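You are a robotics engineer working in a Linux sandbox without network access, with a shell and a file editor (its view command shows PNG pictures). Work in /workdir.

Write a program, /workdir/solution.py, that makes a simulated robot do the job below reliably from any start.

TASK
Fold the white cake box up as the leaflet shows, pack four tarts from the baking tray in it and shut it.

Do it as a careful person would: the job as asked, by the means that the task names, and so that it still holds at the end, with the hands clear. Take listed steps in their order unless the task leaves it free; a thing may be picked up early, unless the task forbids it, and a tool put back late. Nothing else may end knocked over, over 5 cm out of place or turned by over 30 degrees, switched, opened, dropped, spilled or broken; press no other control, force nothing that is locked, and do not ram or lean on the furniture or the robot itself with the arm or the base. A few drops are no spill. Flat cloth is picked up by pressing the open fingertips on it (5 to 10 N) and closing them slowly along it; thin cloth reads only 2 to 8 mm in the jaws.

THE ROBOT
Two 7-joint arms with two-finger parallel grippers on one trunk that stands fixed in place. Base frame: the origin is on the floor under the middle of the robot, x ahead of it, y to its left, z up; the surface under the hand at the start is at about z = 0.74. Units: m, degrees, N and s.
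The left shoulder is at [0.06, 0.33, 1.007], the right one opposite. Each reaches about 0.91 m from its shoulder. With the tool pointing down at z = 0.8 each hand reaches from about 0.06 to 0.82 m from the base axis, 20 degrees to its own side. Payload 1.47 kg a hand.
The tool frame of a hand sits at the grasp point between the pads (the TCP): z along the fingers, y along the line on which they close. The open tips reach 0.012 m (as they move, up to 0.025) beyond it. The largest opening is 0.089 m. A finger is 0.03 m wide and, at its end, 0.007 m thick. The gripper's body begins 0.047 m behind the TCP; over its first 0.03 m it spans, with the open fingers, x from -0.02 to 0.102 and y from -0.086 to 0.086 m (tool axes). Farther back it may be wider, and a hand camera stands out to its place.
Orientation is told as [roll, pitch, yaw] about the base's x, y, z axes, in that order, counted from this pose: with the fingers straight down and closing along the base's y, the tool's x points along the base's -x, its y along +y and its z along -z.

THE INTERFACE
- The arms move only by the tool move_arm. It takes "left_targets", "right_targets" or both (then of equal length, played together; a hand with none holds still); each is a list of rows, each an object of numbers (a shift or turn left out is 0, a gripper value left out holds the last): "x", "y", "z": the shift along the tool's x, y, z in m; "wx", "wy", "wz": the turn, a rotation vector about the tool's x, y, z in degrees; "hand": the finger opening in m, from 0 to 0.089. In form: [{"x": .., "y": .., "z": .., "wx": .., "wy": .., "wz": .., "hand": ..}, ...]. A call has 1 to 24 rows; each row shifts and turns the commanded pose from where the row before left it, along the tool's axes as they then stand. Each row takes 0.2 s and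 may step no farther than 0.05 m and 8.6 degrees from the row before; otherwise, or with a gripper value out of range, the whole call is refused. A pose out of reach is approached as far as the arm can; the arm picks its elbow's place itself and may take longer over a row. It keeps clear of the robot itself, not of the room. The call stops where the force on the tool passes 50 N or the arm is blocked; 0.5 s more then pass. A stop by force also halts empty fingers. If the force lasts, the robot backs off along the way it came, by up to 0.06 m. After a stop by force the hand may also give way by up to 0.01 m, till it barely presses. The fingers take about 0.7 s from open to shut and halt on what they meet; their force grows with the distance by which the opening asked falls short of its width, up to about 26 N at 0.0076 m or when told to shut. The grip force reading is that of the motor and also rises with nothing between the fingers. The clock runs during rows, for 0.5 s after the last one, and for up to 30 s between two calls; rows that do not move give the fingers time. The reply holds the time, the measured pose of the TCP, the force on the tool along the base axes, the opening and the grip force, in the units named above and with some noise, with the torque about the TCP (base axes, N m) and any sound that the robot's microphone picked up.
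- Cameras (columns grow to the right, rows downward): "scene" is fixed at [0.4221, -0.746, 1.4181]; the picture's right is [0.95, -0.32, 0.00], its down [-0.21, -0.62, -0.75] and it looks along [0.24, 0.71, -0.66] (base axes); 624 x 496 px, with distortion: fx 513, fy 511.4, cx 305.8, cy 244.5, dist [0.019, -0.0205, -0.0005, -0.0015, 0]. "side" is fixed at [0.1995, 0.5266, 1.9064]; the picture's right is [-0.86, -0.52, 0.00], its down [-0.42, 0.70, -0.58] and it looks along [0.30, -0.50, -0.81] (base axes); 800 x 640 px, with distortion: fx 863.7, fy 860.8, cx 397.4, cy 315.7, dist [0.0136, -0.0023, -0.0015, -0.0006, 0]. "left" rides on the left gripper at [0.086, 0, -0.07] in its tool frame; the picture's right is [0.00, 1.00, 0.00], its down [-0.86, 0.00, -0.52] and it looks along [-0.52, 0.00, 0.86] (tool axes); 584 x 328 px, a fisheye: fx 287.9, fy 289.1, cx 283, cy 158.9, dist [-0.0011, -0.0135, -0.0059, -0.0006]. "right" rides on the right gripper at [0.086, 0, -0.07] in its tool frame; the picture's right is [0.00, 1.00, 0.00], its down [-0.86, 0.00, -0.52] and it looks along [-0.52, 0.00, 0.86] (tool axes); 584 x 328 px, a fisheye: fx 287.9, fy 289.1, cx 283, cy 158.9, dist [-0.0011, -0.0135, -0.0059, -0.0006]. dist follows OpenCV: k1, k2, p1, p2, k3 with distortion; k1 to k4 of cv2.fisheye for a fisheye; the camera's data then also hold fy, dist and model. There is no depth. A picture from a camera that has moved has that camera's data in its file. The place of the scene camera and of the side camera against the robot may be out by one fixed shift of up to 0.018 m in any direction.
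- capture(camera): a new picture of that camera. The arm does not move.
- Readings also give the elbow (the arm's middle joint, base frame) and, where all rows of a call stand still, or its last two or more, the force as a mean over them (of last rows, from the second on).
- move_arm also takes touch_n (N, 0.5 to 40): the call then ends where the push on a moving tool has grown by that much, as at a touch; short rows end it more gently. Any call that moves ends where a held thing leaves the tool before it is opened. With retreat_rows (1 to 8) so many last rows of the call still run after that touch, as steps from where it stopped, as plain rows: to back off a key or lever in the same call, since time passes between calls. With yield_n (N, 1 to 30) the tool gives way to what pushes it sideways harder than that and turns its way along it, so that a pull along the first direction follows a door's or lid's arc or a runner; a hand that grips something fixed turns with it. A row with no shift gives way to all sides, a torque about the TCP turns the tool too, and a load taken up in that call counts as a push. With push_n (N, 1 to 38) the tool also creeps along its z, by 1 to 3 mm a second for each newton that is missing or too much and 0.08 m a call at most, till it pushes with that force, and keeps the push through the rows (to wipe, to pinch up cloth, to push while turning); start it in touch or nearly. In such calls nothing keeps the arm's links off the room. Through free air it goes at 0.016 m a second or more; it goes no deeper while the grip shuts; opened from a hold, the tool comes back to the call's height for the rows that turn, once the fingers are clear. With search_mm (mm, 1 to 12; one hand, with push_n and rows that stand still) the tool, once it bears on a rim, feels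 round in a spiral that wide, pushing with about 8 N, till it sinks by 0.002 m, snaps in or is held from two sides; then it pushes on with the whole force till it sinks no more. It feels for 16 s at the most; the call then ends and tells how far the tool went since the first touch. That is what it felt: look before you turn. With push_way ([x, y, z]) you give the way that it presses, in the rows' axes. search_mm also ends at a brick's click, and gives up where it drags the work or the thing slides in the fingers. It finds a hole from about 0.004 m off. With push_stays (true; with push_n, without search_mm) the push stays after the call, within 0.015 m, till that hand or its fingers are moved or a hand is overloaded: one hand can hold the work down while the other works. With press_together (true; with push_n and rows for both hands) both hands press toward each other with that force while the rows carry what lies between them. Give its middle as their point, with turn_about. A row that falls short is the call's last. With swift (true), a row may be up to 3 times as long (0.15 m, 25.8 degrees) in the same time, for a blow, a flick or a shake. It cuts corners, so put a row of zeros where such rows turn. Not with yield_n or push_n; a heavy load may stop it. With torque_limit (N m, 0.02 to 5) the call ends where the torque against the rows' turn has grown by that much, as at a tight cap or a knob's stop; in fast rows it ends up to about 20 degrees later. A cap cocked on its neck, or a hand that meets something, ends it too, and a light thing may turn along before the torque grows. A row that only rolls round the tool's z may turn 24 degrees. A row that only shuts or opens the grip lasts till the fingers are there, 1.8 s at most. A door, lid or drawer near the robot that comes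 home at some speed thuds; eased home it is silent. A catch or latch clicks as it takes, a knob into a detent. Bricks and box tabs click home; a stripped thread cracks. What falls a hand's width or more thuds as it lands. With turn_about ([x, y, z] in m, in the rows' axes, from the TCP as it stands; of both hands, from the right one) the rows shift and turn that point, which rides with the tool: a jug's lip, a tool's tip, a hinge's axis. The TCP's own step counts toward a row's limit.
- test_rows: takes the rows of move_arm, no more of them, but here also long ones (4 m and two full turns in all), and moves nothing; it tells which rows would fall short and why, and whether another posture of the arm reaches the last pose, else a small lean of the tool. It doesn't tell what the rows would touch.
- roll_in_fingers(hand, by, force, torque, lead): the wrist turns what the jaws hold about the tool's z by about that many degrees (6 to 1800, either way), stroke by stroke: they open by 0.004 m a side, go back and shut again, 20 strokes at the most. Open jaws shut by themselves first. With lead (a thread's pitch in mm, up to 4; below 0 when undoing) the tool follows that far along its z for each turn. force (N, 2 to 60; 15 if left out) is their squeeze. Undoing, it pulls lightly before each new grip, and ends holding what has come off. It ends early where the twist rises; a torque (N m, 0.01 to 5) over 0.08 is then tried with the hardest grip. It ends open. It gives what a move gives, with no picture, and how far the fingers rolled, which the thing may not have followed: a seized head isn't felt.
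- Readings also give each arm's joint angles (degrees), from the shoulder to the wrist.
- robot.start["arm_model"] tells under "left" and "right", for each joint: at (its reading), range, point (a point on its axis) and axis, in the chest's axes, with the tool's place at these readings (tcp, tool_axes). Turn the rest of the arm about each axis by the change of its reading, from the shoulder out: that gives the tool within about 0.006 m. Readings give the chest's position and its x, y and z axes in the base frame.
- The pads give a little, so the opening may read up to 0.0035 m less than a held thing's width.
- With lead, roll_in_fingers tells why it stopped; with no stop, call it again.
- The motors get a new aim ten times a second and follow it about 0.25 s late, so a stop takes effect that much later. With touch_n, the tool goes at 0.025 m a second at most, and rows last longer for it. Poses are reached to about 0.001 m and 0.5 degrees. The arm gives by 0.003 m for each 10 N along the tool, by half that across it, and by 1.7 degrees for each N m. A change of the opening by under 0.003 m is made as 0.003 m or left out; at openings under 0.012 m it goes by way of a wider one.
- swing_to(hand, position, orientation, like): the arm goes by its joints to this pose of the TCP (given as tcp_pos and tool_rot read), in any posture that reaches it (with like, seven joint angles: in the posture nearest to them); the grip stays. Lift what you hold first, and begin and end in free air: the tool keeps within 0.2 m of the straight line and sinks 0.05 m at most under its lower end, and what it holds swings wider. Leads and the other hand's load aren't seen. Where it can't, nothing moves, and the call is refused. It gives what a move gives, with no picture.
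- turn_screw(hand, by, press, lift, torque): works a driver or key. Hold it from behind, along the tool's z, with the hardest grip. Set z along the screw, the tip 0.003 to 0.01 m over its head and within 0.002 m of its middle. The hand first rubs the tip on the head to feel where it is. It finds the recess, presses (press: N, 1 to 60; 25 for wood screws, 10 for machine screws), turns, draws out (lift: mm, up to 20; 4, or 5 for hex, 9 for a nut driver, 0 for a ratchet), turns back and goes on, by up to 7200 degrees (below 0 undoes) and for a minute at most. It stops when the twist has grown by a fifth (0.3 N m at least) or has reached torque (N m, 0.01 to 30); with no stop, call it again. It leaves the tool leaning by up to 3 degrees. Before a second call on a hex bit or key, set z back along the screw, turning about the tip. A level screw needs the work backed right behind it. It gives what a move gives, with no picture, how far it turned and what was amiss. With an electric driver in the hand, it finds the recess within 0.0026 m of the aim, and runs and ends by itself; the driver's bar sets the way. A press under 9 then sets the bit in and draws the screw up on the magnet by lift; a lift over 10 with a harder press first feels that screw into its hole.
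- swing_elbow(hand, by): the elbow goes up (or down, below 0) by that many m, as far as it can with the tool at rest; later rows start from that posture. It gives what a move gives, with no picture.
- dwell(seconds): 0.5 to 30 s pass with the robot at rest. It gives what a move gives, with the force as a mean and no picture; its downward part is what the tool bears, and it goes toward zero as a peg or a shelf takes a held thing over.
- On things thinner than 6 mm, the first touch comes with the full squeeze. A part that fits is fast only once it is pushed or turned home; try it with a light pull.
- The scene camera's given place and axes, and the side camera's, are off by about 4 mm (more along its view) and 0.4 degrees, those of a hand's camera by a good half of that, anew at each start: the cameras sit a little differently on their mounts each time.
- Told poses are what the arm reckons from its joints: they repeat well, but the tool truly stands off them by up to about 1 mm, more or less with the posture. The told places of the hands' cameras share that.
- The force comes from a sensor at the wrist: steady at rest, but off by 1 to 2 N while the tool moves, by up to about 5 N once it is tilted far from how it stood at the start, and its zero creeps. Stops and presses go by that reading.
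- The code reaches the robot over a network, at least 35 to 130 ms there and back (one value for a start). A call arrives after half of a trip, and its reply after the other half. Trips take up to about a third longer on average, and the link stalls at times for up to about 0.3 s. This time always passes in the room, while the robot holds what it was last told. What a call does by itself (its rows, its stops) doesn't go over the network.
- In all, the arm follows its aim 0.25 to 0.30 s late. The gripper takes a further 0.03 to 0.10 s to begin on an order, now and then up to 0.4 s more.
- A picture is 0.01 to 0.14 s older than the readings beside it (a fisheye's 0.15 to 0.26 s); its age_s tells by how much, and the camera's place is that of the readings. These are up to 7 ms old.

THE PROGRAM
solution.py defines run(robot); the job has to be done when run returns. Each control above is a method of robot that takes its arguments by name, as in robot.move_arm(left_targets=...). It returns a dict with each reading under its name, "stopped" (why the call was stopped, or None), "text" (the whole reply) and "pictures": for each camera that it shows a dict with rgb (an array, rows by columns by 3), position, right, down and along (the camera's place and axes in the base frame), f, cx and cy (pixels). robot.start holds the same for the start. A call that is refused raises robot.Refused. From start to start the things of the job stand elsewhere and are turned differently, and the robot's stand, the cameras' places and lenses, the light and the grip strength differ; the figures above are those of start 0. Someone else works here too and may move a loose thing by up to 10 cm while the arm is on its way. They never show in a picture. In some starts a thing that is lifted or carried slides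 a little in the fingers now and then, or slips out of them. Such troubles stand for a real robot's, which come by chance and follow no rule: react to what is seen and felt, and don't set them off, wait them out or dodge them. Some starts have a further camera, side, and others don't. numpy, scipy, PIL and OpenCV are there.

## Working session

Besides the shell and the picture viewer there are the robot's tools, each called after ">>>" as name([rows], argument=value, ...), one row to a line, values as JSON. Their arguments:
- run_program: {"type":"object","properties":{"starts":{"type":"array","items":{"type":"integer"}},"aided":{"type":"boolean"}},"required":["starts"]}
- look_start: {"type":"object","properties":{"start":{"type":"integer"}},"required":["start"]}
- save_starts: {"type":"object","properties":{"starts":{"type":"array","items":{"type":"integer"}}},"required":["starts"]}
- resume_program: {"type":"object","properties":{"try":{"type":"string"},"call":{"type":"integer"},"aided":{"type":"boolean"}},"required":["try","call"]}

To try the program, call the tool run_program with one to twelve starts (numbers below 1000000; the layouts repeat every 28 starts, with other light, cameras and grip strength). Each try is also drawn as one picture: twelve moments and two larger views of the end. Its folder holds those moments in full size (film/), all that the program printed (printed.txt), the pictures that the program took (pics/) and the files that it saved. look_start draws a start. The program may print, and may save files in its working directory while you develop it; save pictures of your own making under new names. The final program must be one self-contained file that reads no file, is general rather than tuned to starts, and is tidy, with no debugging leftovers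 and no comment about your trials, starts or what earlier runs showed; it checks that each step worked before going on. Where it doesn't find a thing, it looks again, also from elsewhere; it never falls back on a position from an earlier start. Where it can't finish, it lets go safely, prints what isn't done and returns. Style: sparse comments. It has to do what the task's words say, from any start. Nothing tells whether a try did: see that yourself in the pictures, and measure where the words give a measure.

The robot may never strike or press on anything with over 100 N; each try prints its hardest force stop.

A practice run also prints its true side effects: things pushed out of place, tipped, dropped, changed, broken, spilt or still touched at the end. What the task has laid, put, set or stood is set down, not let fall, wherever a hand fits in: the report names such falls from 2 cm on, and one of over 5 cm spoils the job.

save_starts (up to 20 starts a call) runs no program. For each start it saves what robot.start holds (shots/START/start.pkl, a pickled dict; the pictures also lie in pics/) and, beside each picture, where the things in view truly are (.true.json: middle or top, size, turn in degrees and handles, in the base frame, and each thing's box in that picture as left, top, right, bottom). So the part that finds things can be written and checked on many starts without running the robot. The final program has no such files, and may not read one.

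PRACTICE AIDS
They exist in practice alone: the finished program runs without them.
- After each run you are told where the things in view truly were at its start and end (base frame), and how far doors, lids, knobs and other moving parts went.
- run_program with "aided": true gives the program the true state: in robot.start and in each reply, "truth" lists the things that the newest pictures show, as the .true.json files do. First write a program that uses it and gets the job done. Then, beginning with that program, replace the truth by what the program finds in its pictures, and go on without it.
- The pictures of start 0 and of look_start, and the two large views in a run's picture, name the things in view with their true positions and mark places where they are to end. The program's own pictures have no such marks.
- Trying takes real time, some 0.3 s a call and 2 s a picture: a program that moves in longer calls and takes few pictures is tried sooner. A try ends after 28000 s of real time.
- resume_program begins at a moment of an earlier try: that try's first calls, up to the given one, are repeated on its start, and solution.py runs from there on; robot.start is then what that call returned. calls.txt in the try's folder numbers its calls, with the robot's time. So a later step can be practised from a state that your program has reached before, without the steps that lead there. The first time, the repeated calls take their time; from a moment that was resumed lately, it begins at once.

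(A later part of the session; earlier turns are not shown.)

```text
start 5023: the program ran to its end; ended at 1219 s after 743 calls; force stops 0; side effects: none; picture: runs/074_start5023/film.png
truly, at the start (base frame, m): white cake box middle [0.667, -0.175, 0.746], turned -170.0 degrees; tart middle [0.718, 0.1, 0.761], turned 67.0 degrees; white cake box inside top [0.667, -0.177, 0.747], turned -170.0 degrees; tart middle [0.65, 0.208, 0.761], turned 27.0 degrees; tart middle [0.631, 0.12, 0.761], turned -13.0 degrees; tart middle [0.738, 0.188, 0.761], turned 107.0 degrees; white cake box right front ear middle [0.546, -0.086, 0.746], turned to -0.0 degrees (shut 90.0, open 0.0); white cake box right side middle [0.566, -0.194, 0.746], turned to 0.0 degrees (shut 90.0, open 0.0); white cake box front wall middle [0.647, -0.069, 0.746], turned to -0.0 degrees (shut 90.0, open 0.0); white cake box wall top middle [0.643, -0.045, 0.746], turned to -0.0 degrees (shut 90.0, open 0.0); white cake box inner wall middle [0.638, -0.02, 0.746], turned to 0.0 degrees (shut 90.0, open 0.0); white cake box right back ear middle [0.586, -0.3, 0.746], turned to 0.0 degrees (shut 90.0, open 0.0); white cake box back wall middle [0.687, -0.282, 0.746], turned to -0.0 degrees (shut 90.0, open 0.0); white cake box left front ear middle [0.748, -0.048, 0.746], turned to -0.0 degrees (shut 90.0, open 0.0); white cake box left side middle [0.769, -0.157, 0.746], turned to 0.0 degrees (shut 90.0, open 0.0); white cake box right lid wing middle [0.614, -0.403, 0.746], turned to 0.0 degrees (shut 90.0, open 0.0)
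truly, at the end (base frame, m): white cake box middle [0.458, -0.103, 0.746], turned 179.0 degrees; tart middle [0.419, -0.137, 0.76], turned -12.0 degrees; white cake box inside top [0.458, -0.104, 0.747], turned 179.0 degrees; tart middle [0.49, -0.138, 0.76], turned 26.0 degrees; tart middle [0.424, -0.071, 0.76], turned 122.0 degrees; tart middle [0.491, -0.071, 0.76], turned 113.0 degrees; white cake box wall top middle [0.459, -0.019, 0.789], turned to 89.2 degrees (shut 90.0, open 0.0); white cake box lid middle [0.458, -0.11, 0.789], turned to 93.0 degrees (shut 90.0, open 0.0); white cake box lid flap middle [0.459, -0.027, 0.771], turned to 86.4 degrees (shut 90.0, open 0.0); white cake box back wall middle [0.457, -0.19, 0.767], turned to 87.1 degrees (shut 90.0, open 0.0); white cake box front wall middle [0.459, -0.016, 0.767], turned to 89.3 degrees (shut 90.0, open 0.0); white cake box inner wall middle [0.459, -0.023, 0.768], turned to 89.9 degrees (shut 90.0, open 0.0); white cake box right back ear middle [0.399, -0.185, 0.767], turned to 89.3 degrees (shut 90.0, open 0.0); white cake box left back ear middle [0.514, -0.187, 0.767], turned to 89.3 degrees (shut 90.0, open 0.0); white cake box left front ear middle [0.514, -0.02, 0.768], turned to 89.5 degrees (shut 90.0, open 0.0); white cake box right front ear middle [0.404, -0.019, 0.768], turned to 89.5 degrees (shut 90.0, open 0.0)
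truly, parts that move: white cake box right front ear turns from 90 (shut) to 0 (open) degrees: -0 at the start, -6.8 to 145.6 on the way, 89.5 at the end; white cake box right side turns from 90 (shut) to 0 (open) degrees: 0 at the start, 0 to 137.9 on the way, 89.1 at the end; white cake box front wall turns from 90 (shut) to 0 (open) degrees: -0 at the start, -0 to 90.7 on the way, 89.3 at the end; white cake box wall top turns from 90 (shut) to 0 (open) degrees: -0 at the start, -0 to 98.7 on the way, 89.2 at the end; white cake box inner wall turns from 90 (shut) to 0 (open) degrees: 0 at the start, 0 to 108.2 on the way, 89.9 at the end; white cake box right back ear turns from 90 (shut) to 0 (open) degrees: 0 at the start, -6.8 to 171.1 on the way, 89.3 at the end; white cake box back wall turns from 90 (shut) to 0 (open) degrees: -0 at the start, -2.1 to 90.6 on the way, 87.1 at the end; white cake box left front ear turns from 90 (shut) to 0 (open) degrees: -0 at the start, -0.3 to 144.3 on the way, 89.5 at the end
Trouble with "lay the blank ready": a place is out of reach.
Trouble with "lay the blank ready": a place is out of reach.
Trouble with "pack four tarts": the tarts do not come to stand in their places.
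The box is folded, holds four tarts and is shut.
```

```bash
cd /workdir && ls runs/074_start5020/pics | grep png | tail -22 | tr '\n' ' '; echo; ls runs/074_start5023/pics | grep png | tr '\n' ' '; echo; wc -l src/*.py; cat L
```

```text
394_right.png 401_left.png 402_right.png 403_left.png 405_left.png 408_left.png 415_left.png 416_left.png 417_right.png 424_left.png 425_right.png 426_left.png 428_left.png 429_right.png 438_left.png 439_right.png 464_left.png 465_right.png 467_left.png 468_right.png 469_left.png 470_right.png 
000_left.png 000_right.png 000_scene.png 000_side.png 009_left.png 010_right.png 012_left.png 019_left.png 020_right.png 026_left.png 027_right.png 044_left.png 045_right.png 051_left.png 052_right.png 069_left.png 070_right.png 080_left.png 081_right.png 084_left.png 085_right.png 094_left.png 095_right.png 098_left.png 099_right.png 101_left.png 102_right.png 104_left.png 105_right.png 111_left.png 112_right.png 125_left.png 126_right.png 134_left.png 135_right.png 139_left.png 140_right.png 145_left.png 146_right.png 158_left.png 159_right.png 168_left.png 169_right.png 171_left.png 172_right.png 186_left.png 187_right.png 189_left.png 190_right.png 204_left.png 205_right.png 208_left.png 209_right.png 218_left.png 219_right.png 221_left.png 222_right.png 233_left.png 234_right.png 236_left.png 237_right.png 244_left.png 245_right.png 250_left.png 251_right.png 279_left.png 280_right.png 288_left.png 289_right.png 292_left.png 293_right.png 303_left.png 304_right.png 306_left.png 307_right.png 311_left.png 312_right.png 338_left.png 339_right.png 343_left.png 344_right.png 366_left.png 367_right.png 368_left.png 369_right.png 373_left.png 374_right.png 375_left.png 377_left.png 380_left.png 387_left.png 388_left.png 389_right.png 396_left.png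 397_right.png 398_left.png 400_left.png 403_left.png 410_left.png 411_left.png 412_right.png 418_left.png 419_right.png 421_left.png 423_left.png 426_left.png 433_left.png 434_left.png 435_right.png 443_left.png 444_right.png 445_left.png 447_left.png 449_left.png 451_left.png 454_left.png 461_left.png 462_left.png 463_right.png 471_left.png 472_right.png 473_left.png 475_left.png 478_left.png 485_left.png 486_left.png 487_right.png 495_left.png 496_right.png 497_left.png 499_left.png 502_left.png 509_left.png 510_left.png 511_right.png 518_left.png 519_right.png 520_left.png 523_left.png 525_left.png 527_left.png 530_left.png 538_left.png 539_left.png 540_right.png 546_left.png 547_right.png 548_left.png 550_left.png 553_left.png 556_left.png 563_left.png 564_left.png 565_right.png 571_left.png 572_right.png 573_left.png 575_left.png 577_left.png 579_left.png 583_left.png 591_left.png 592_left.png 593_right.png 599_left.png 600_right.png 601_left.png 603_left.png 605_left.png 607_left.png 610_left.png 619_left.png 620_left.png 621_right.png 636_left.png 637_right.png 638_left.png 640_left.png 642_left.png 645_left.png 648_left.png 655_left.png 656_left.png 657_right.png 663_left.png 664_right.png 665_left.png 667_left.png 670_left.png 679_left.png 680_left.png 681_right.png 687_left.png 688_right.png 689_left.png 691_left.png 694_left.png 702_left.png 703_left.png 704_right.png 710_left.png 711_right.png 712_left.png 715_left.png 718_left.png 725_left.png 726_left.png 727_right.png 733_left.png 734_right.png 735_left.png 737_left.png 740_left.png 747_left.png 748_left.png 749_right.png 756_left.png 757_right.png 758_left.png 760_left.png 761_right.png 770_left.png 771_right.png 795_left.png 796_right.png 798_left.png 799_right.png 800_left.png 801_right.png 
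  119 src/a_head.py
  136 src/b_arms.py
   83 src/c_model.py
  248 src/d_sight.py
   94 src/dev.py
  228 src/e_job.py
  357 src/f_fold.py
  229 src/g_pack.py
   42 src/h_run.py
 1536 total
#!/bin/bash
# L [run-prefix] [grep -E pattern]
p=${1:-$(ls /workdir/runs | tail -1 | cut -c1-3)}
if [ -d /workdir/runs/$p ]; then ds=/workdir/runs/$p; else ds=$(ls -d /workdir/runs/$p*); fi
for d in $ds; do echo "#### $(basename $d) $(date +%T) calls $(wc -l < $d/calls.txt)"; grep -E "${2:-.}" $d/log.txt; done
```

View /workdir/runs/074_start5023/film.png

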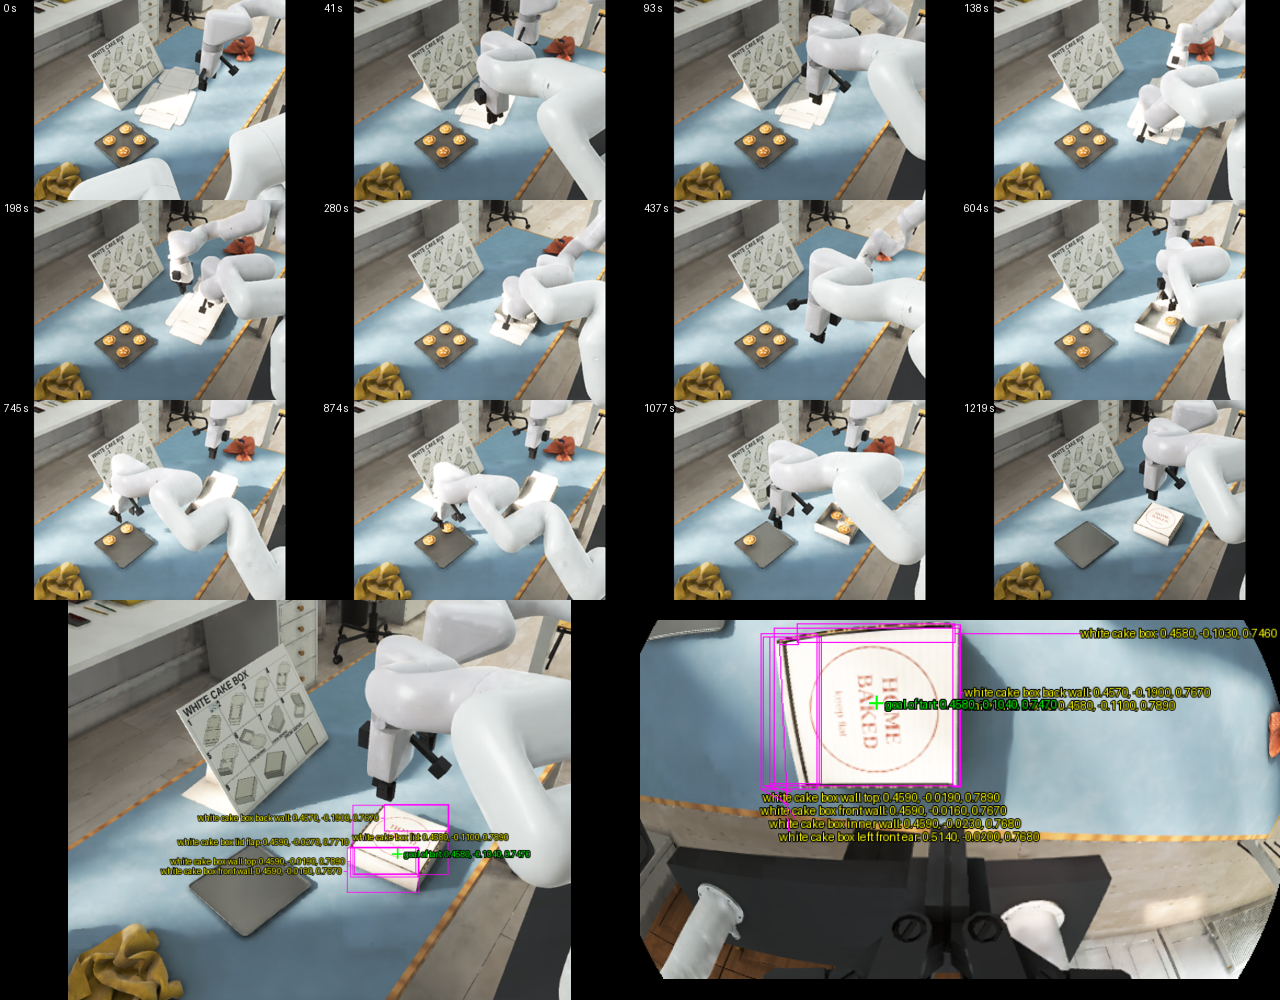

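```bash
cd /workdir && sed -n 480,960p solution.py
```

```text
    for view in views:
        field = slopes(lookup(view.warmth, view.project(state, grid)), 0.8)
        fields.append(field / (np.linalg.norm(field, axis=2, keepdims=True) + np.float32(0.04)))
    best = (-np.inf, state)
    for angle in turns:
        guess = {**state, 'yaw': state['yaw'] + angle}
        score = 0
        for view, field in zip(views, fields):
            eye = view.camera(state)[0] - middle

            def shadow(points):
                rays = points - middle - eye
                return (eye + rays * eye[2] / np.maximum(-rays[:, 2:], 20))[:, :2] / cell + half

            outline = slopes(card_mask(guess, shadow, (2 * half + 1,) * 2), 1.2)
            score = score + cv2.matchTemplate(field, outline, cv2.TM_CCORR)
        _, peak, _, (column, row) = cv2.minMaxLoc(score)
        if peak > best[0]:
            x, y, _ = grid[row + half, column + half]
            best = (peak, {**guess, 'x': x, 'y': y})
    return best[1]


def find_tarts(view, state, height):
    """Round orange rims at this height over the table, with a pale topping inside."""
    place, axes = view.camera(state)
    level = state['z'] + height
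    grid = table_grid(place + axes[:, 2] * (level - place[2]) / axes[2, 2], 330, 1.0)
    pixels = view.project(state, grid)
    field = slopes(lookup(warmth_of(view.rgb), pixels), 1.2)
    field /= np.linalg.norm(field, axis=2, keepdims=True) + np.float32(0.03)
    radius = np.hypot(*np.mgrid[-32:33, -32:33])
    rim = slopes(radius < TART / 2, 1.0)
    score = cv2.matchTemplate(field, rim, cv2.TM_CCORR) / np.linalg.norm(rim, axis=2).sum()
    tarts = []
    while score.max() > 0.52:
        column, row = cv2.minMaxLoc(score)[3]
        cv2.circle(score, (column, row), 30, 0, -1)
        colours = lookup(view.rgb, pixels[row:row + 65, column:column + 65]) + 20
        red, green, blue = np.nanmedian(colours[radius < TART / 2], axis=0)
        pale = (colours[radius < 19] > [0.95 * red, 0, 1.4 * blue]).all(axis=1).mean()
        if red > 1.45 * blue and red > 1.12 * green and pale > 0.09:
            tarts.append(grid[row + 32, column + 32] - height * UP)
    return tarts


class Sight:
    """Keeps track of the card's place and folds with the two hand cameras."""

    MOUNTS = {(hand, i): 2.0 if i < 3 else 0.25 for hand in HANDS for i in range(6)}
    SEARCH_MIDDLE = {'x': 550.0, 'y': -100.0, 'z': 740.0}
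    AGREEMENT = 0.62

    def __init__(self, arms):
        self.arms = arms
        self.state = {**dict.fromkeys([*PANELS, *self.MOUNTS, 'yaw'], 0.0), **self.SEARCH_MIDDLE}
        self.expected = {}
        self.slack = {}

    def views(self, hands=HANDS):
        views = []
        for hand in hands:
            view = View(hand, self.arms.robot.capture(camera=hand)['pictures'][hand])
            other = self.arms.measured(LEFT if hand == RIGHT else RIGHT)
            view.hide(self.state, [(other.tip + other.axes @ [x, 0, -z], radius) for x, z, radius in (
                (0, 95, 56), (0, 140, 56), (0, 190, 56), (0, 240, 60), (0, 290, 70))])
            views.append(view)
        return views

    def expect(self, angles, slack=3.0):
        self.state.update(angles)
        self.expected.update(angles)
        self.slack.update(dict.fromkeys(angles, slack))

    def track(self, loose=None, span=0, guesses=(), turns=range(-48, 49, 4)):
        """Updates the state and gives the share of edges that agree, or 0 if the card isn't found.

        loose gives ranges for folds, span how far to search if need be, guesses other folds to try.
        """
        views, loose = self.views(), loose or {}
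        starts = [{**self.state, **self.expected, **guess} for guess in ({}, *guesses)]
        fits = [self._refine(views, start, loose) for start in starts]
        if span and max(agreement for _, agreement in fits) < 0.8:
            fits += [self._refine(views, search_card(views, start, span, turns), loose) for start in starts]
        state, agreement = max(fits, key=lambda fit: fit[1])
        if agreement < self.AGREEMENT:
            return 0.0
        self.state = state
        self.expected.update({name: state[name] for name in loose})
        return agreement

    def calibrate(self, views):
        """Finds how the cameras sit on the hands from several views of the resting card."""
        doubts = {'x': 10, 'y': 10, 'z': 0.3, 'yaw': 3, **self.MOUNTS}
        state, agreement = fit_card(views, self.state, doubts, (12, 8, 5, 3, 3))
        if agreement > 0.85:
            self.state = state
        return agreement > 0.85

    def _refine(self, views, start, loose):
        def support(guess):
            seen = [view.edges(guess, 3) for view in views]
            return sum(2 * edges.found.sum() - len(edges.found) for edges in seen if edges)

        state, doubts = start, {'x': 10, 'y': 10, 'yaw': 3, **self.slack}
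        for _ in range(2 if loose else 0):
            for name, (least, most) in loose.items():
                angles = sorted(range(least, most + 1, 3), key=lambda a: abs(a - start[name]))
                state = max(({**state, name: angle} for angle in angles), key=support)
            state, _ = fit_card(views, state, doubts, (12, 6))
        return fit_card(views, state, doubts)


OUTWARD = {LEFT: -90.0, RIGHT: 90.0}
CLEAR = 78.0
BLANK_MIDDLE = np.array([0.0, 62.0, 0.0])
OVERSHOOT = 1.15
FRONT_CORNERS = [(name, side) for name in ('side', 'front ear') for side in SIDES]
DROPPED_FRONT = {'front': 25, 'top': 0, 'inner': 0}
SPRUNG_FRONT = {'front': 48, 'top': 42, 'inner': 30}
LOCKED_FRONT = {'front': 89.5, 'top': 86, 'inner': 93, **dict.fromkeys(FRONT_CORNERS, 89)}
GATE = -HALF_Y - 70
SLOTS = ((33, 35, 0), (-33, 35, 0), (33, -31, 0), (-33, -31, 0))


class Bench:
    """What all steps share: looking, standing by, holding down and moving the card about."""

    def __init__(self, robot):
        self.arms = Arms(robot)
        self.sight = Sight(self.arms)
        self.tarts = []
        self.empty_places = []

    @property
    def box(self):
        state = self.sight.state
        return Frame([state['x'], state['y'], state['z']], state['yaw'])

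    @property
    def table(self):
        return self.sight.state['z']

    def rise(self, *hands, height=CLEAR):
        lifts = {hand: self.table + height - self.arms.aim[hand].tip[2] for hand in hands}
        paths = {hand: [self.arms.aim[hand].shifted(lift * UP)] for hand, lift in lifts.items() if lift > 3}
        if paths:
            self.arms.fly(paths, 25)

    def stand(self, height=CLEAR, **goals):
        if any(map(self.arms.pinches, goals)):
            raise Failure('the card is caught in the fingers')
        self.rise(*goals, height=height)
        self.arms.travel(goals)

    def parked(self, hand):
        y = 230 if hand == LEFT else -500
        return Pose([400, y, self.table + 260], attitude(0))

    def over_box(self, y, height, camera):
        return Pose(self.box.world([0, y, height]), self.box.attitude(camera))

    def go_home(self):
        """Lifts the hands high over the work and brings the arms into a good posture."""
        arms = self.arms
        for hand in HANDS:
            arms.move({hand: [arms.aim[hand].shifted(UP * max(0, self.table + 260 - arms.aim[hand].tip[2]))]})
        homes = {RIGHT: (480, -220, self.table + 290), LEFT: (480, 180, self.table + 290)}
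        for hand in [hand for hand in homes if not arms.unwind(hand, homes[hand])]:
            arms.unwind(hand, homes[hand])

    def let_go(self):
        """Sets down whatever the fingers hold and takes the hands off the work."""
        arms = self.arms
        for hand in HANDS:
            if arms.pinches(hand):
                arms.touch(hand, UP * min(0, self.table + 14 - arms.aim[hand].tip[2]))
            pose = arms.aim[hand] = arms.measured(hand, arms.opening(hand))
            arms.unsure.add(hand)
            if pose.width > 1.5:
                pose = pose.opened(min(WIDE, pose.width + 20))
                arms.move({hand: [pose]}, still=2)
            back = np.clip(self.table + 170 - pose.tip[2], 0, 90)
            arms.move({hand: [pose.shifted(-back * pose.axes[:, 2])]}, 15)
        self.go_home()

    def locate(self, loose=None, guesses=()):
        """Finds the card from where the hands are, else from higher up and other sides."""
        if self.sight.track(loose, 130, guesses):
            return
        for x, camera in ((480, 180), (520, 0)):
            self.stand(230, left=Pose([x, 90, self.table + 270], attitude(camera)),
                       right=Pose([x, -280, self.table + 270], attitude(camera)))
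            if self.sight.track(loose, 300, guesses, range(0, 360, 4)):
                return
        raise Failure('the box is not to be seen')

    def approach(self, stations, height=CLEAR, loose=None):
        """Brings the hands to poses that depend on the box, and follows it if it was moved."""
        for _ in range(4):
            before = self.box
            self.stand(height, **stations())
            self.locate(loose)
            if distance(before.origin, self.box.origin) > 35 or abs(wrap(before.yaw - self.box.yaw)) > 10:
                raise Failure('the box has moved')
            if distance(before.origin, self.box.origin) < 8:
                return

    def holder(self, hand, x, y, z=CLEAR):
        return Pose(self.box.world([x, y, z]), self.box.attitude(OUTWARD[hand], 20, OUTWARD[hand]))

    def hold_down(self, hand, force, against=(0, 0, 0)):
        """Presses the card under the hand on the table and takes the arm's side load off it."""
        arms = self.arms
        aim = arms.aim[hand]
        arms.fly({hand: [aim.shifted(UP * (self.table + 13 - aim.tip[2]))]}, step=20)
        arms.touch(hand, -15 * UP)
        arms.push(hand, force, -UP, arms.relief(hand, force), still=3, push_stays=True)
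        side = (arms.force(hand) + against) * FLAT
        if np.linalg.norm(side) > 3:
            arms.push(hand, force, -UP, 0.5 * side, still=1, push_stays=True)

    def pinch(self, hand, pose, thickness):
        """Shuts the fingers at a pose and makes sure that they hold card of this thickness."""
        self.arms.fly({hand: [pose]}, 20)
        self.arms.move({hand: [pose.opened(0)]}, still=2)
        if not 0.5 * thickness < self.arms.opening(hand) < thickness + 4:
            raise Failure('the fingers missed the card')
        return pose.opened(0)

    def see_tarts(self):
        return find_tarts(self.sight.views([LEFT])[0], self.sight.state, TART_RIM)

    def survey_tarts(self, wanted):
        """Looks for the tarts outside the box, from further places while some are missing."""
        self.tarts = []
        for x, y, camera in ((560, 180, 180), (620, 330, 200), (620, 40, 200), (480, 120, 0)):
            self.stand(left=Pose([x, y, self.table + 220], attitude(camera), 68))
            for tart in self.see_tarts():
                if not (self.in_box(tart) or near(tart, self.tarts, 35) or near(tart, self.empty_places, 15)):
                    self.tarts.append(tart)
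            if len(self.tarts) >= wanted:
                break

    def in_box(self, point):
        return max(abs(self.box.local(point)[:2])) < HALF_X

    def free_place(self, x, y, middle, room):
        """A place for the box, its front to the left, with its middle that far from the tarts."""
        place = Frame([x, y, self.table], 180)
        while near(place.world(middle), self.tarts, room) and place.origin[1] > y - 90:
            place = place.at(0, 5)
        return place

    def look_around(self):
        self.arms.move({hand: [self.arms.aim[hand].opened(0)] for hand in HANDS})
        self.go_home()
        self.sight.slack = {'z': 8.0, **Sight.MOUNTS}
        if not self.sight.track(span=300, turns=range(0, 360, 4)):
            self.locate()
        self.survey_tarts(4)

    def drag_spots(self, goal):
        """Two small panels that lie flat and stay side by side before the robot on the way to goal."""
        middles = [points.mean(axis=0) for points in np.split(card_shape(self.sight.state)[0], PANEL_ENDS[:-1])]
        parents = [parent for parent, _, _ in PANELS.values()]
        flat = [self.box.local(middle) * FLAT for name, middle in zip(PANELS, middles)
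                if name not in parents and middle[2] < self.table + 8]

        def merit(pair):
            x, y, _ = np.array([frame.world(pair) for frame in (self.box, goal)]).T
            reach = max(distance((x[i], y[i]), SHOULDER[hand]).max() for i, hand in enumerate(HANDS))
            slipped = [spot + 0.3 * (spot - goal.local(self.box.world(spot))) for spot in pair]
            return (min(y[0] - y[1]) - 20 * max(0, reach - 715) - 4 * max(0, 400 - x.min())
                    + 110 * sum(map(on_blank, slipped)))

        if min((spot[1] for spot in flat), default=1) > 0:
            flat += [BLANK_MIDDLE * -0.3, BLANK_MIDDLE * 4]
        return dict(zip(HANDS, max(permutations(flat, 2), key=merit)))

    def slide_blank(self, goal):
        """One stroke toward the goal with fingertips pressed on the card; two hands also turn it."""
        arms, start = self.arms, self.box
        middle = start.world(BLANK_MIDDLE)
        shift = (goal.world(BLANK_MIDDLE) - middle) * FLAT
        far = np.linalg.norm(shift) > 60
        spin = 0.0 if far else np.clip(wrap(goal.yaw - start.yaw), -40, 40)
        if any(near(point, self.tarts, 130) for point in np.linspace(middle, middle + shift, 10)):
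            raise Failure('the baking tray lies in the way of the blank')

        def stage(part):
            return Frame(middle + part * shift, start.yaw + part * spin).at(*-BLANK_MIDDLE[:2])

        def pose(hand, height):
            axes = attitude(-OUTWARD[hand], 15, -OUTWARD[hand])
            return Pose(start.world(spots[hand]) + height * UP - 15 * axes[:, 0], axes)

        spots = {RIGHT: BLANK_MIDDLE} if far else self.drag_spots(stage(OVERSHOOT))
        if far:
            self.stand(left=self.parked(LEFT))
        self.stand(**{hand: pose(hand, CLEAR) for hand in spots})
        self.locate()
        if distance(start.origin, self.box.origin) > 9:
            return
        arms.fly({hand: [pose(hand, 16)] for hand in spots}, 20)
        for hand in spots:
            if not arms.touch(hand, -30 * UP):
                raise Failure('the table is not where it looks to be')
        corners = [arms.aim[hand].tip + 15 * arms.aim[hand].axes[:, 0] for hand in spots]
        self.sight.expect({'z': np.mean(corners, axis=0)[2] - CARD}, 0.2)
        arms.move({hand: [arms.aim[hand].shifted(arms.relief(hand, 9))] for hand in spots}, still=4, way=-UP, push_n=9)
        parts = np.linspace(0, OVERSHOOT, 2 + int(abs(spin) / 10))[1:]
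        arms.move({hand: [arms.aim[hand].shifted(stage(part).world(spot) - start.world(spot)) for part in parts]
                   for hand, spot in spots.items()}, 8, way=-UP, push_n=9)
        self.rise(*spots, height=130)
        self.sight.state.update(x=stage(1).origin[0], y=stage(1).origin[1], yaw=stage(1).yaw)
        self.locate()

    def place_blank(self, leeway=1.0):
        """Slides the card to where both hands reach all of it."""
        for _ in range(14):
            goal = self.free_place(492, -180, BLANK_MIDDLE, 345)
            if distance(goal.origin, self.box.origin) < 12 * leeway and abs(wrap(goal.yaw - self.box.yaw)) < 3 * leeway:
                return
            self.slide_blank(goal)
        raise Failure('the blank does not slide')

    def calibrate(self):
        self.place_blank()
        views = []
        for height, left, right in ((150, (-70, 180), (190, 180)), (110, (-90, -90), (150, 90))):
            self.stand(left=self.over_box(left[0], height, left[1]),
                       right=self.over_box(right[0], height, right[1]))
            views += self.sight.views()
        if not self.sight.calibrate(views):
            raise Failure('the views of the blank disagree')
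        self.sight.slack = {}


class Folder(Bench):
    """The folds of the leaflet."""

    def __init__(self, robot):
        super().__init__(robot)
        self.front_moved = False

    def check_folds(self, names, angle, least, most=105):
        """Makes sure that folds which should spring back to this angle have taken."""
        folded = dict.fromkeys(names, angle)
        self.sight.expect(folded)
        self.locate(dict.fromkeys(names, (0, most)))
        if min(self.sight.state[name] for name in names) < least:
            raise Failure('the fold did not take')
        self.sight.expect(folded)

    def lift_edge(self, crease):
        """Lifts a flat side by pressing a pad against its edge; crease's x points at the edge."""
        arms, width, force = self.arms, 80.0, 13
        # The lean keeps the idle finger off the card; a push away from the robot takes some of it out.
        axes = crease.attitude(90 - crease.yaw + self.box.yaw, 4.5 - crease.axes[0, 0])
        above = Pose(crease.world([WALL + 6 - width / 2, 0, 10]), axes, width)
        arms.fly({RIGHT: [above.shifted(UP * (arms.aim[RIGHT].tip[2] - above.tip[2])), above]}, 25)
        arms.touch(RIGHT, -15 * UP)
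        low = arms.aim[RIGHT].tip[2]
        arms.push(RIGHT, force, -crease.axes[:, 0], -0.7 * UP, still=7)
        angle = 0.0
        for _ in range(10):
            sweep = 10 if angle < 5 else min(16, 48 - angle)
            middle = angle + sweep / 2
            along = crease.axes @ [-sin(middle), 0, cos(middle)] * np.radians(sweep) * WALL
            inward = crease.axes @ [-cos(middle), 0, -sin(middle)]
            if not arms.push(RIGHT, force, inward, along, carrying=True):
                arms.push(RIGHT, force, inward, still=5)
            angle = np.degrees(np.arcsin(np.clip((arms.aim[RIGHT].tip[2] - low) / WALL, 0, 1)))
            if -arms.force(RIGHT) @ inward < 0.3 * force or angle > 45:
                break

    def fold_side(self, side):
        arms, name = self.arms, ('side', side)

        def crease():
            return self.box.at(side * HALF_X, 22, 90 - 90 * side)

        def pose(out, z):
            return Pose(crease().world([out, 0, z]), self.box.attitude(90, 10, 90 - 90 * side))

        self.place_blank(3)
        self.approach(lambda: {LEFT: self.holder(LEFT, -45 * side, 0), RIGHT: pose(20, CLEAR)},
                      loose={name: (0, 90)} if name in self.sight.slack else None)
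        self.hold_down(LEFT, 32, 4 * crease().axes[:, 0])
        self.sight.track()
        if self.sight.state[name] < 14:
            self.lift_edge(crease())
            arms.fly({RIGHT: [arms.aim[RIGHT].shifted(crease().axes @ [30, 0, 0])]}, 8)
            arms.fly({RIGHT: [arms.aim[RIGHT].shifted(35 * UP), pose(50, CLEAR)]}, 25)
            self.sight.expect({name: 22})
            if self.sight.track({name: (0, 45)}) and self.sight.state[name] < 8:
                raise Failure('the edge slipped off the finger')
        arms.fly({RIGHT: [pose(60, 50), pose(58, 3)]}, 20)
        arms.move({RIGHT: [pose(*p) for p in ((50, 3), (40, 18), (25, 26), (-5, 26), (-19, 25))]}, 6)
        arms.push(RIGHT, 8, -UP, still=5)
        arms.fly({RIGHT: [pose(0, 34), pose(25, 40), pose(45, CLEAR)]}, 12)
        self.rise(LEFT)
        self.check_folds([name], 71, 58)

    def fold_ears(self, end):
        arms = self.arms
        folder, holder = (LEFT, RIGHT) if end < 0 else (RIGHT, LEFT)
        names = [('front ear' if end < 0 else 'back ear', side) for side in SIDES]
        sweep = [(4, 38, 14), (27, 28, 12), (35, 5, 9)]
        sweep += [(28, -18, 7)] if end < 0 else [(30, -25, 7), (17, -38, 7)]

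        def pose(side, inward, outward, z):
            return Pose(self.box.world([side * (HALF_X - inward), end * (EAR_Y + outward), z]),
                        self.box.attitude(OUTWARD[folder]))

        self.place_blank(3)
        self.approach(lambda: {holder: self.holder(holder, 0, -50 * end), folder: pose(1, -34, 38, CLEAR)})
        self.hold_down(holder, 15)
        for side in SIDES:
            arms.fly({folder: [pose(side, -34, 38, CLEAR), pose(side, -34, 38, 14)]}, 30)
            arms.move({folder: [pose(side, *p) for p in sweep]}, 8)
            arms.fly({folder: [pose(side, *p) for p in (*sweep[:1:-1], (36, 38, 20), (36, 38, CLEAR))]}, 15)
        self.rise(holder)
        self.check_folds(names, 82 + 7 * end, 35, 96)

    def front_finger(self, out, z, lean=0.0, width=0.0):
        """The left hand at the front crease, told by the inner tip of its outer finger."""
        middle = [0, -HALF_Y - out + width / 2 * cos(lean), z + width / 2 * sin(lean)]
        return Pose(self.box.world(middle), self.box.attitude(180, lean, -90), width)

    def crease_front(self):
        """Tips the blank onto its front wall, which then stands clear of the table."""
        arms = self.arms

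        def grip(z):
            return Pose(self.box.world([HALF_X + z * sin(17), -45, z]), self.box.attitude(90, 17, 0), 36)

        self.place_blank(3)
        self.stand(left=self.parked(LEFT))
        self.approach(lambda: {RIGHT: grip(110)})
        held = self.pinch(RIGHT, grip(16), CARD)
        arc = held.arc(self.box.world([0, -HALF_Y, 0]), self.box.axes[:, 0], 42)
        tipped = arms.move({RIGHT: arc}, carrying=True)
        if not (tipped and arms.move({RIGHT: arc[::-1] + [held]}, carrying=True)):
            raise Failure('the blank slipped out of the fingers')
        arms.move({RIGHT: [grip(16)]})
        arms.fly({RIGHT: [grip(CLEAR)]}, 25)
        self.stand(left=self.front_finger(110, CLEAR, 0, 80), right=self.holder(RIGHT, 0, 35))
        self.check_folds(['front'], 17, 5, 45)

    def raise_front(self):
        arms, finger = self.arms, self.front_finger
        if self.sight.state['front'] < 5:
            self.crease_front()
        self.place_blank(3)
        self.approach(lambda: {LEFT: finger(110, CLEAR, 0, 80), RIGHT: self.holder(RIGHT, 0, 35)})
        self.hold_down(RIGHT, 20)
        arms.fly({LEFT: [finger(110, 50, 12, 80), finger(101, 6, 26, 80)]}, 12)
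        path = ((87, 6), (83, 22), (77, 42), (62, 57), (45, 63), (25, 62), (10, 59), (-1, 56))
        arms.move({LEFT: [finger(out, z, 30, 80) for out, z in path]}, 5)
        arms.fly({LEFT: [finger(75, 60, 30, 80), finger(85, 100, 20, 80)]}, 12)
        self.rise(RIGHT)
        self.check_folds(['front'], 44, 30, 75)

    def square_sides(self):
        """Stands the sides upright by pressing their back ears down, which also pins the box."""

        def pose(x, z, roll):
            return Pose(self.box.world([x, 88, z]), self.box.attitude(90, roll, 0), WIDE)

        self.arms.fly({RIGHT: [pose(8, CLEAR, 9), pose(8, 62, 9)]})
        self.arms.move({RIGHT: [pose(*p) for p in ((8, 48, 9), (-5, 47, 9), (-5, 41, 0), (0, 41, 0))]}, 4)
        self.arms.push(RIGHT, 8, -UP, still=4, push_stays=True)
        self.sight.expect({'front': 38, **dict.fromkeys(FRONT_CORNERS, 82)}, 6)
        self.sight.track()

    def roll_front(self):
        """Rolls the front wall over the ears."""
        arms, finger = self.arms, self.front_finger
        arms.fly({LEFT: [finger(106, 80, 20), finger(102, 36, 20)]}, 25)
```

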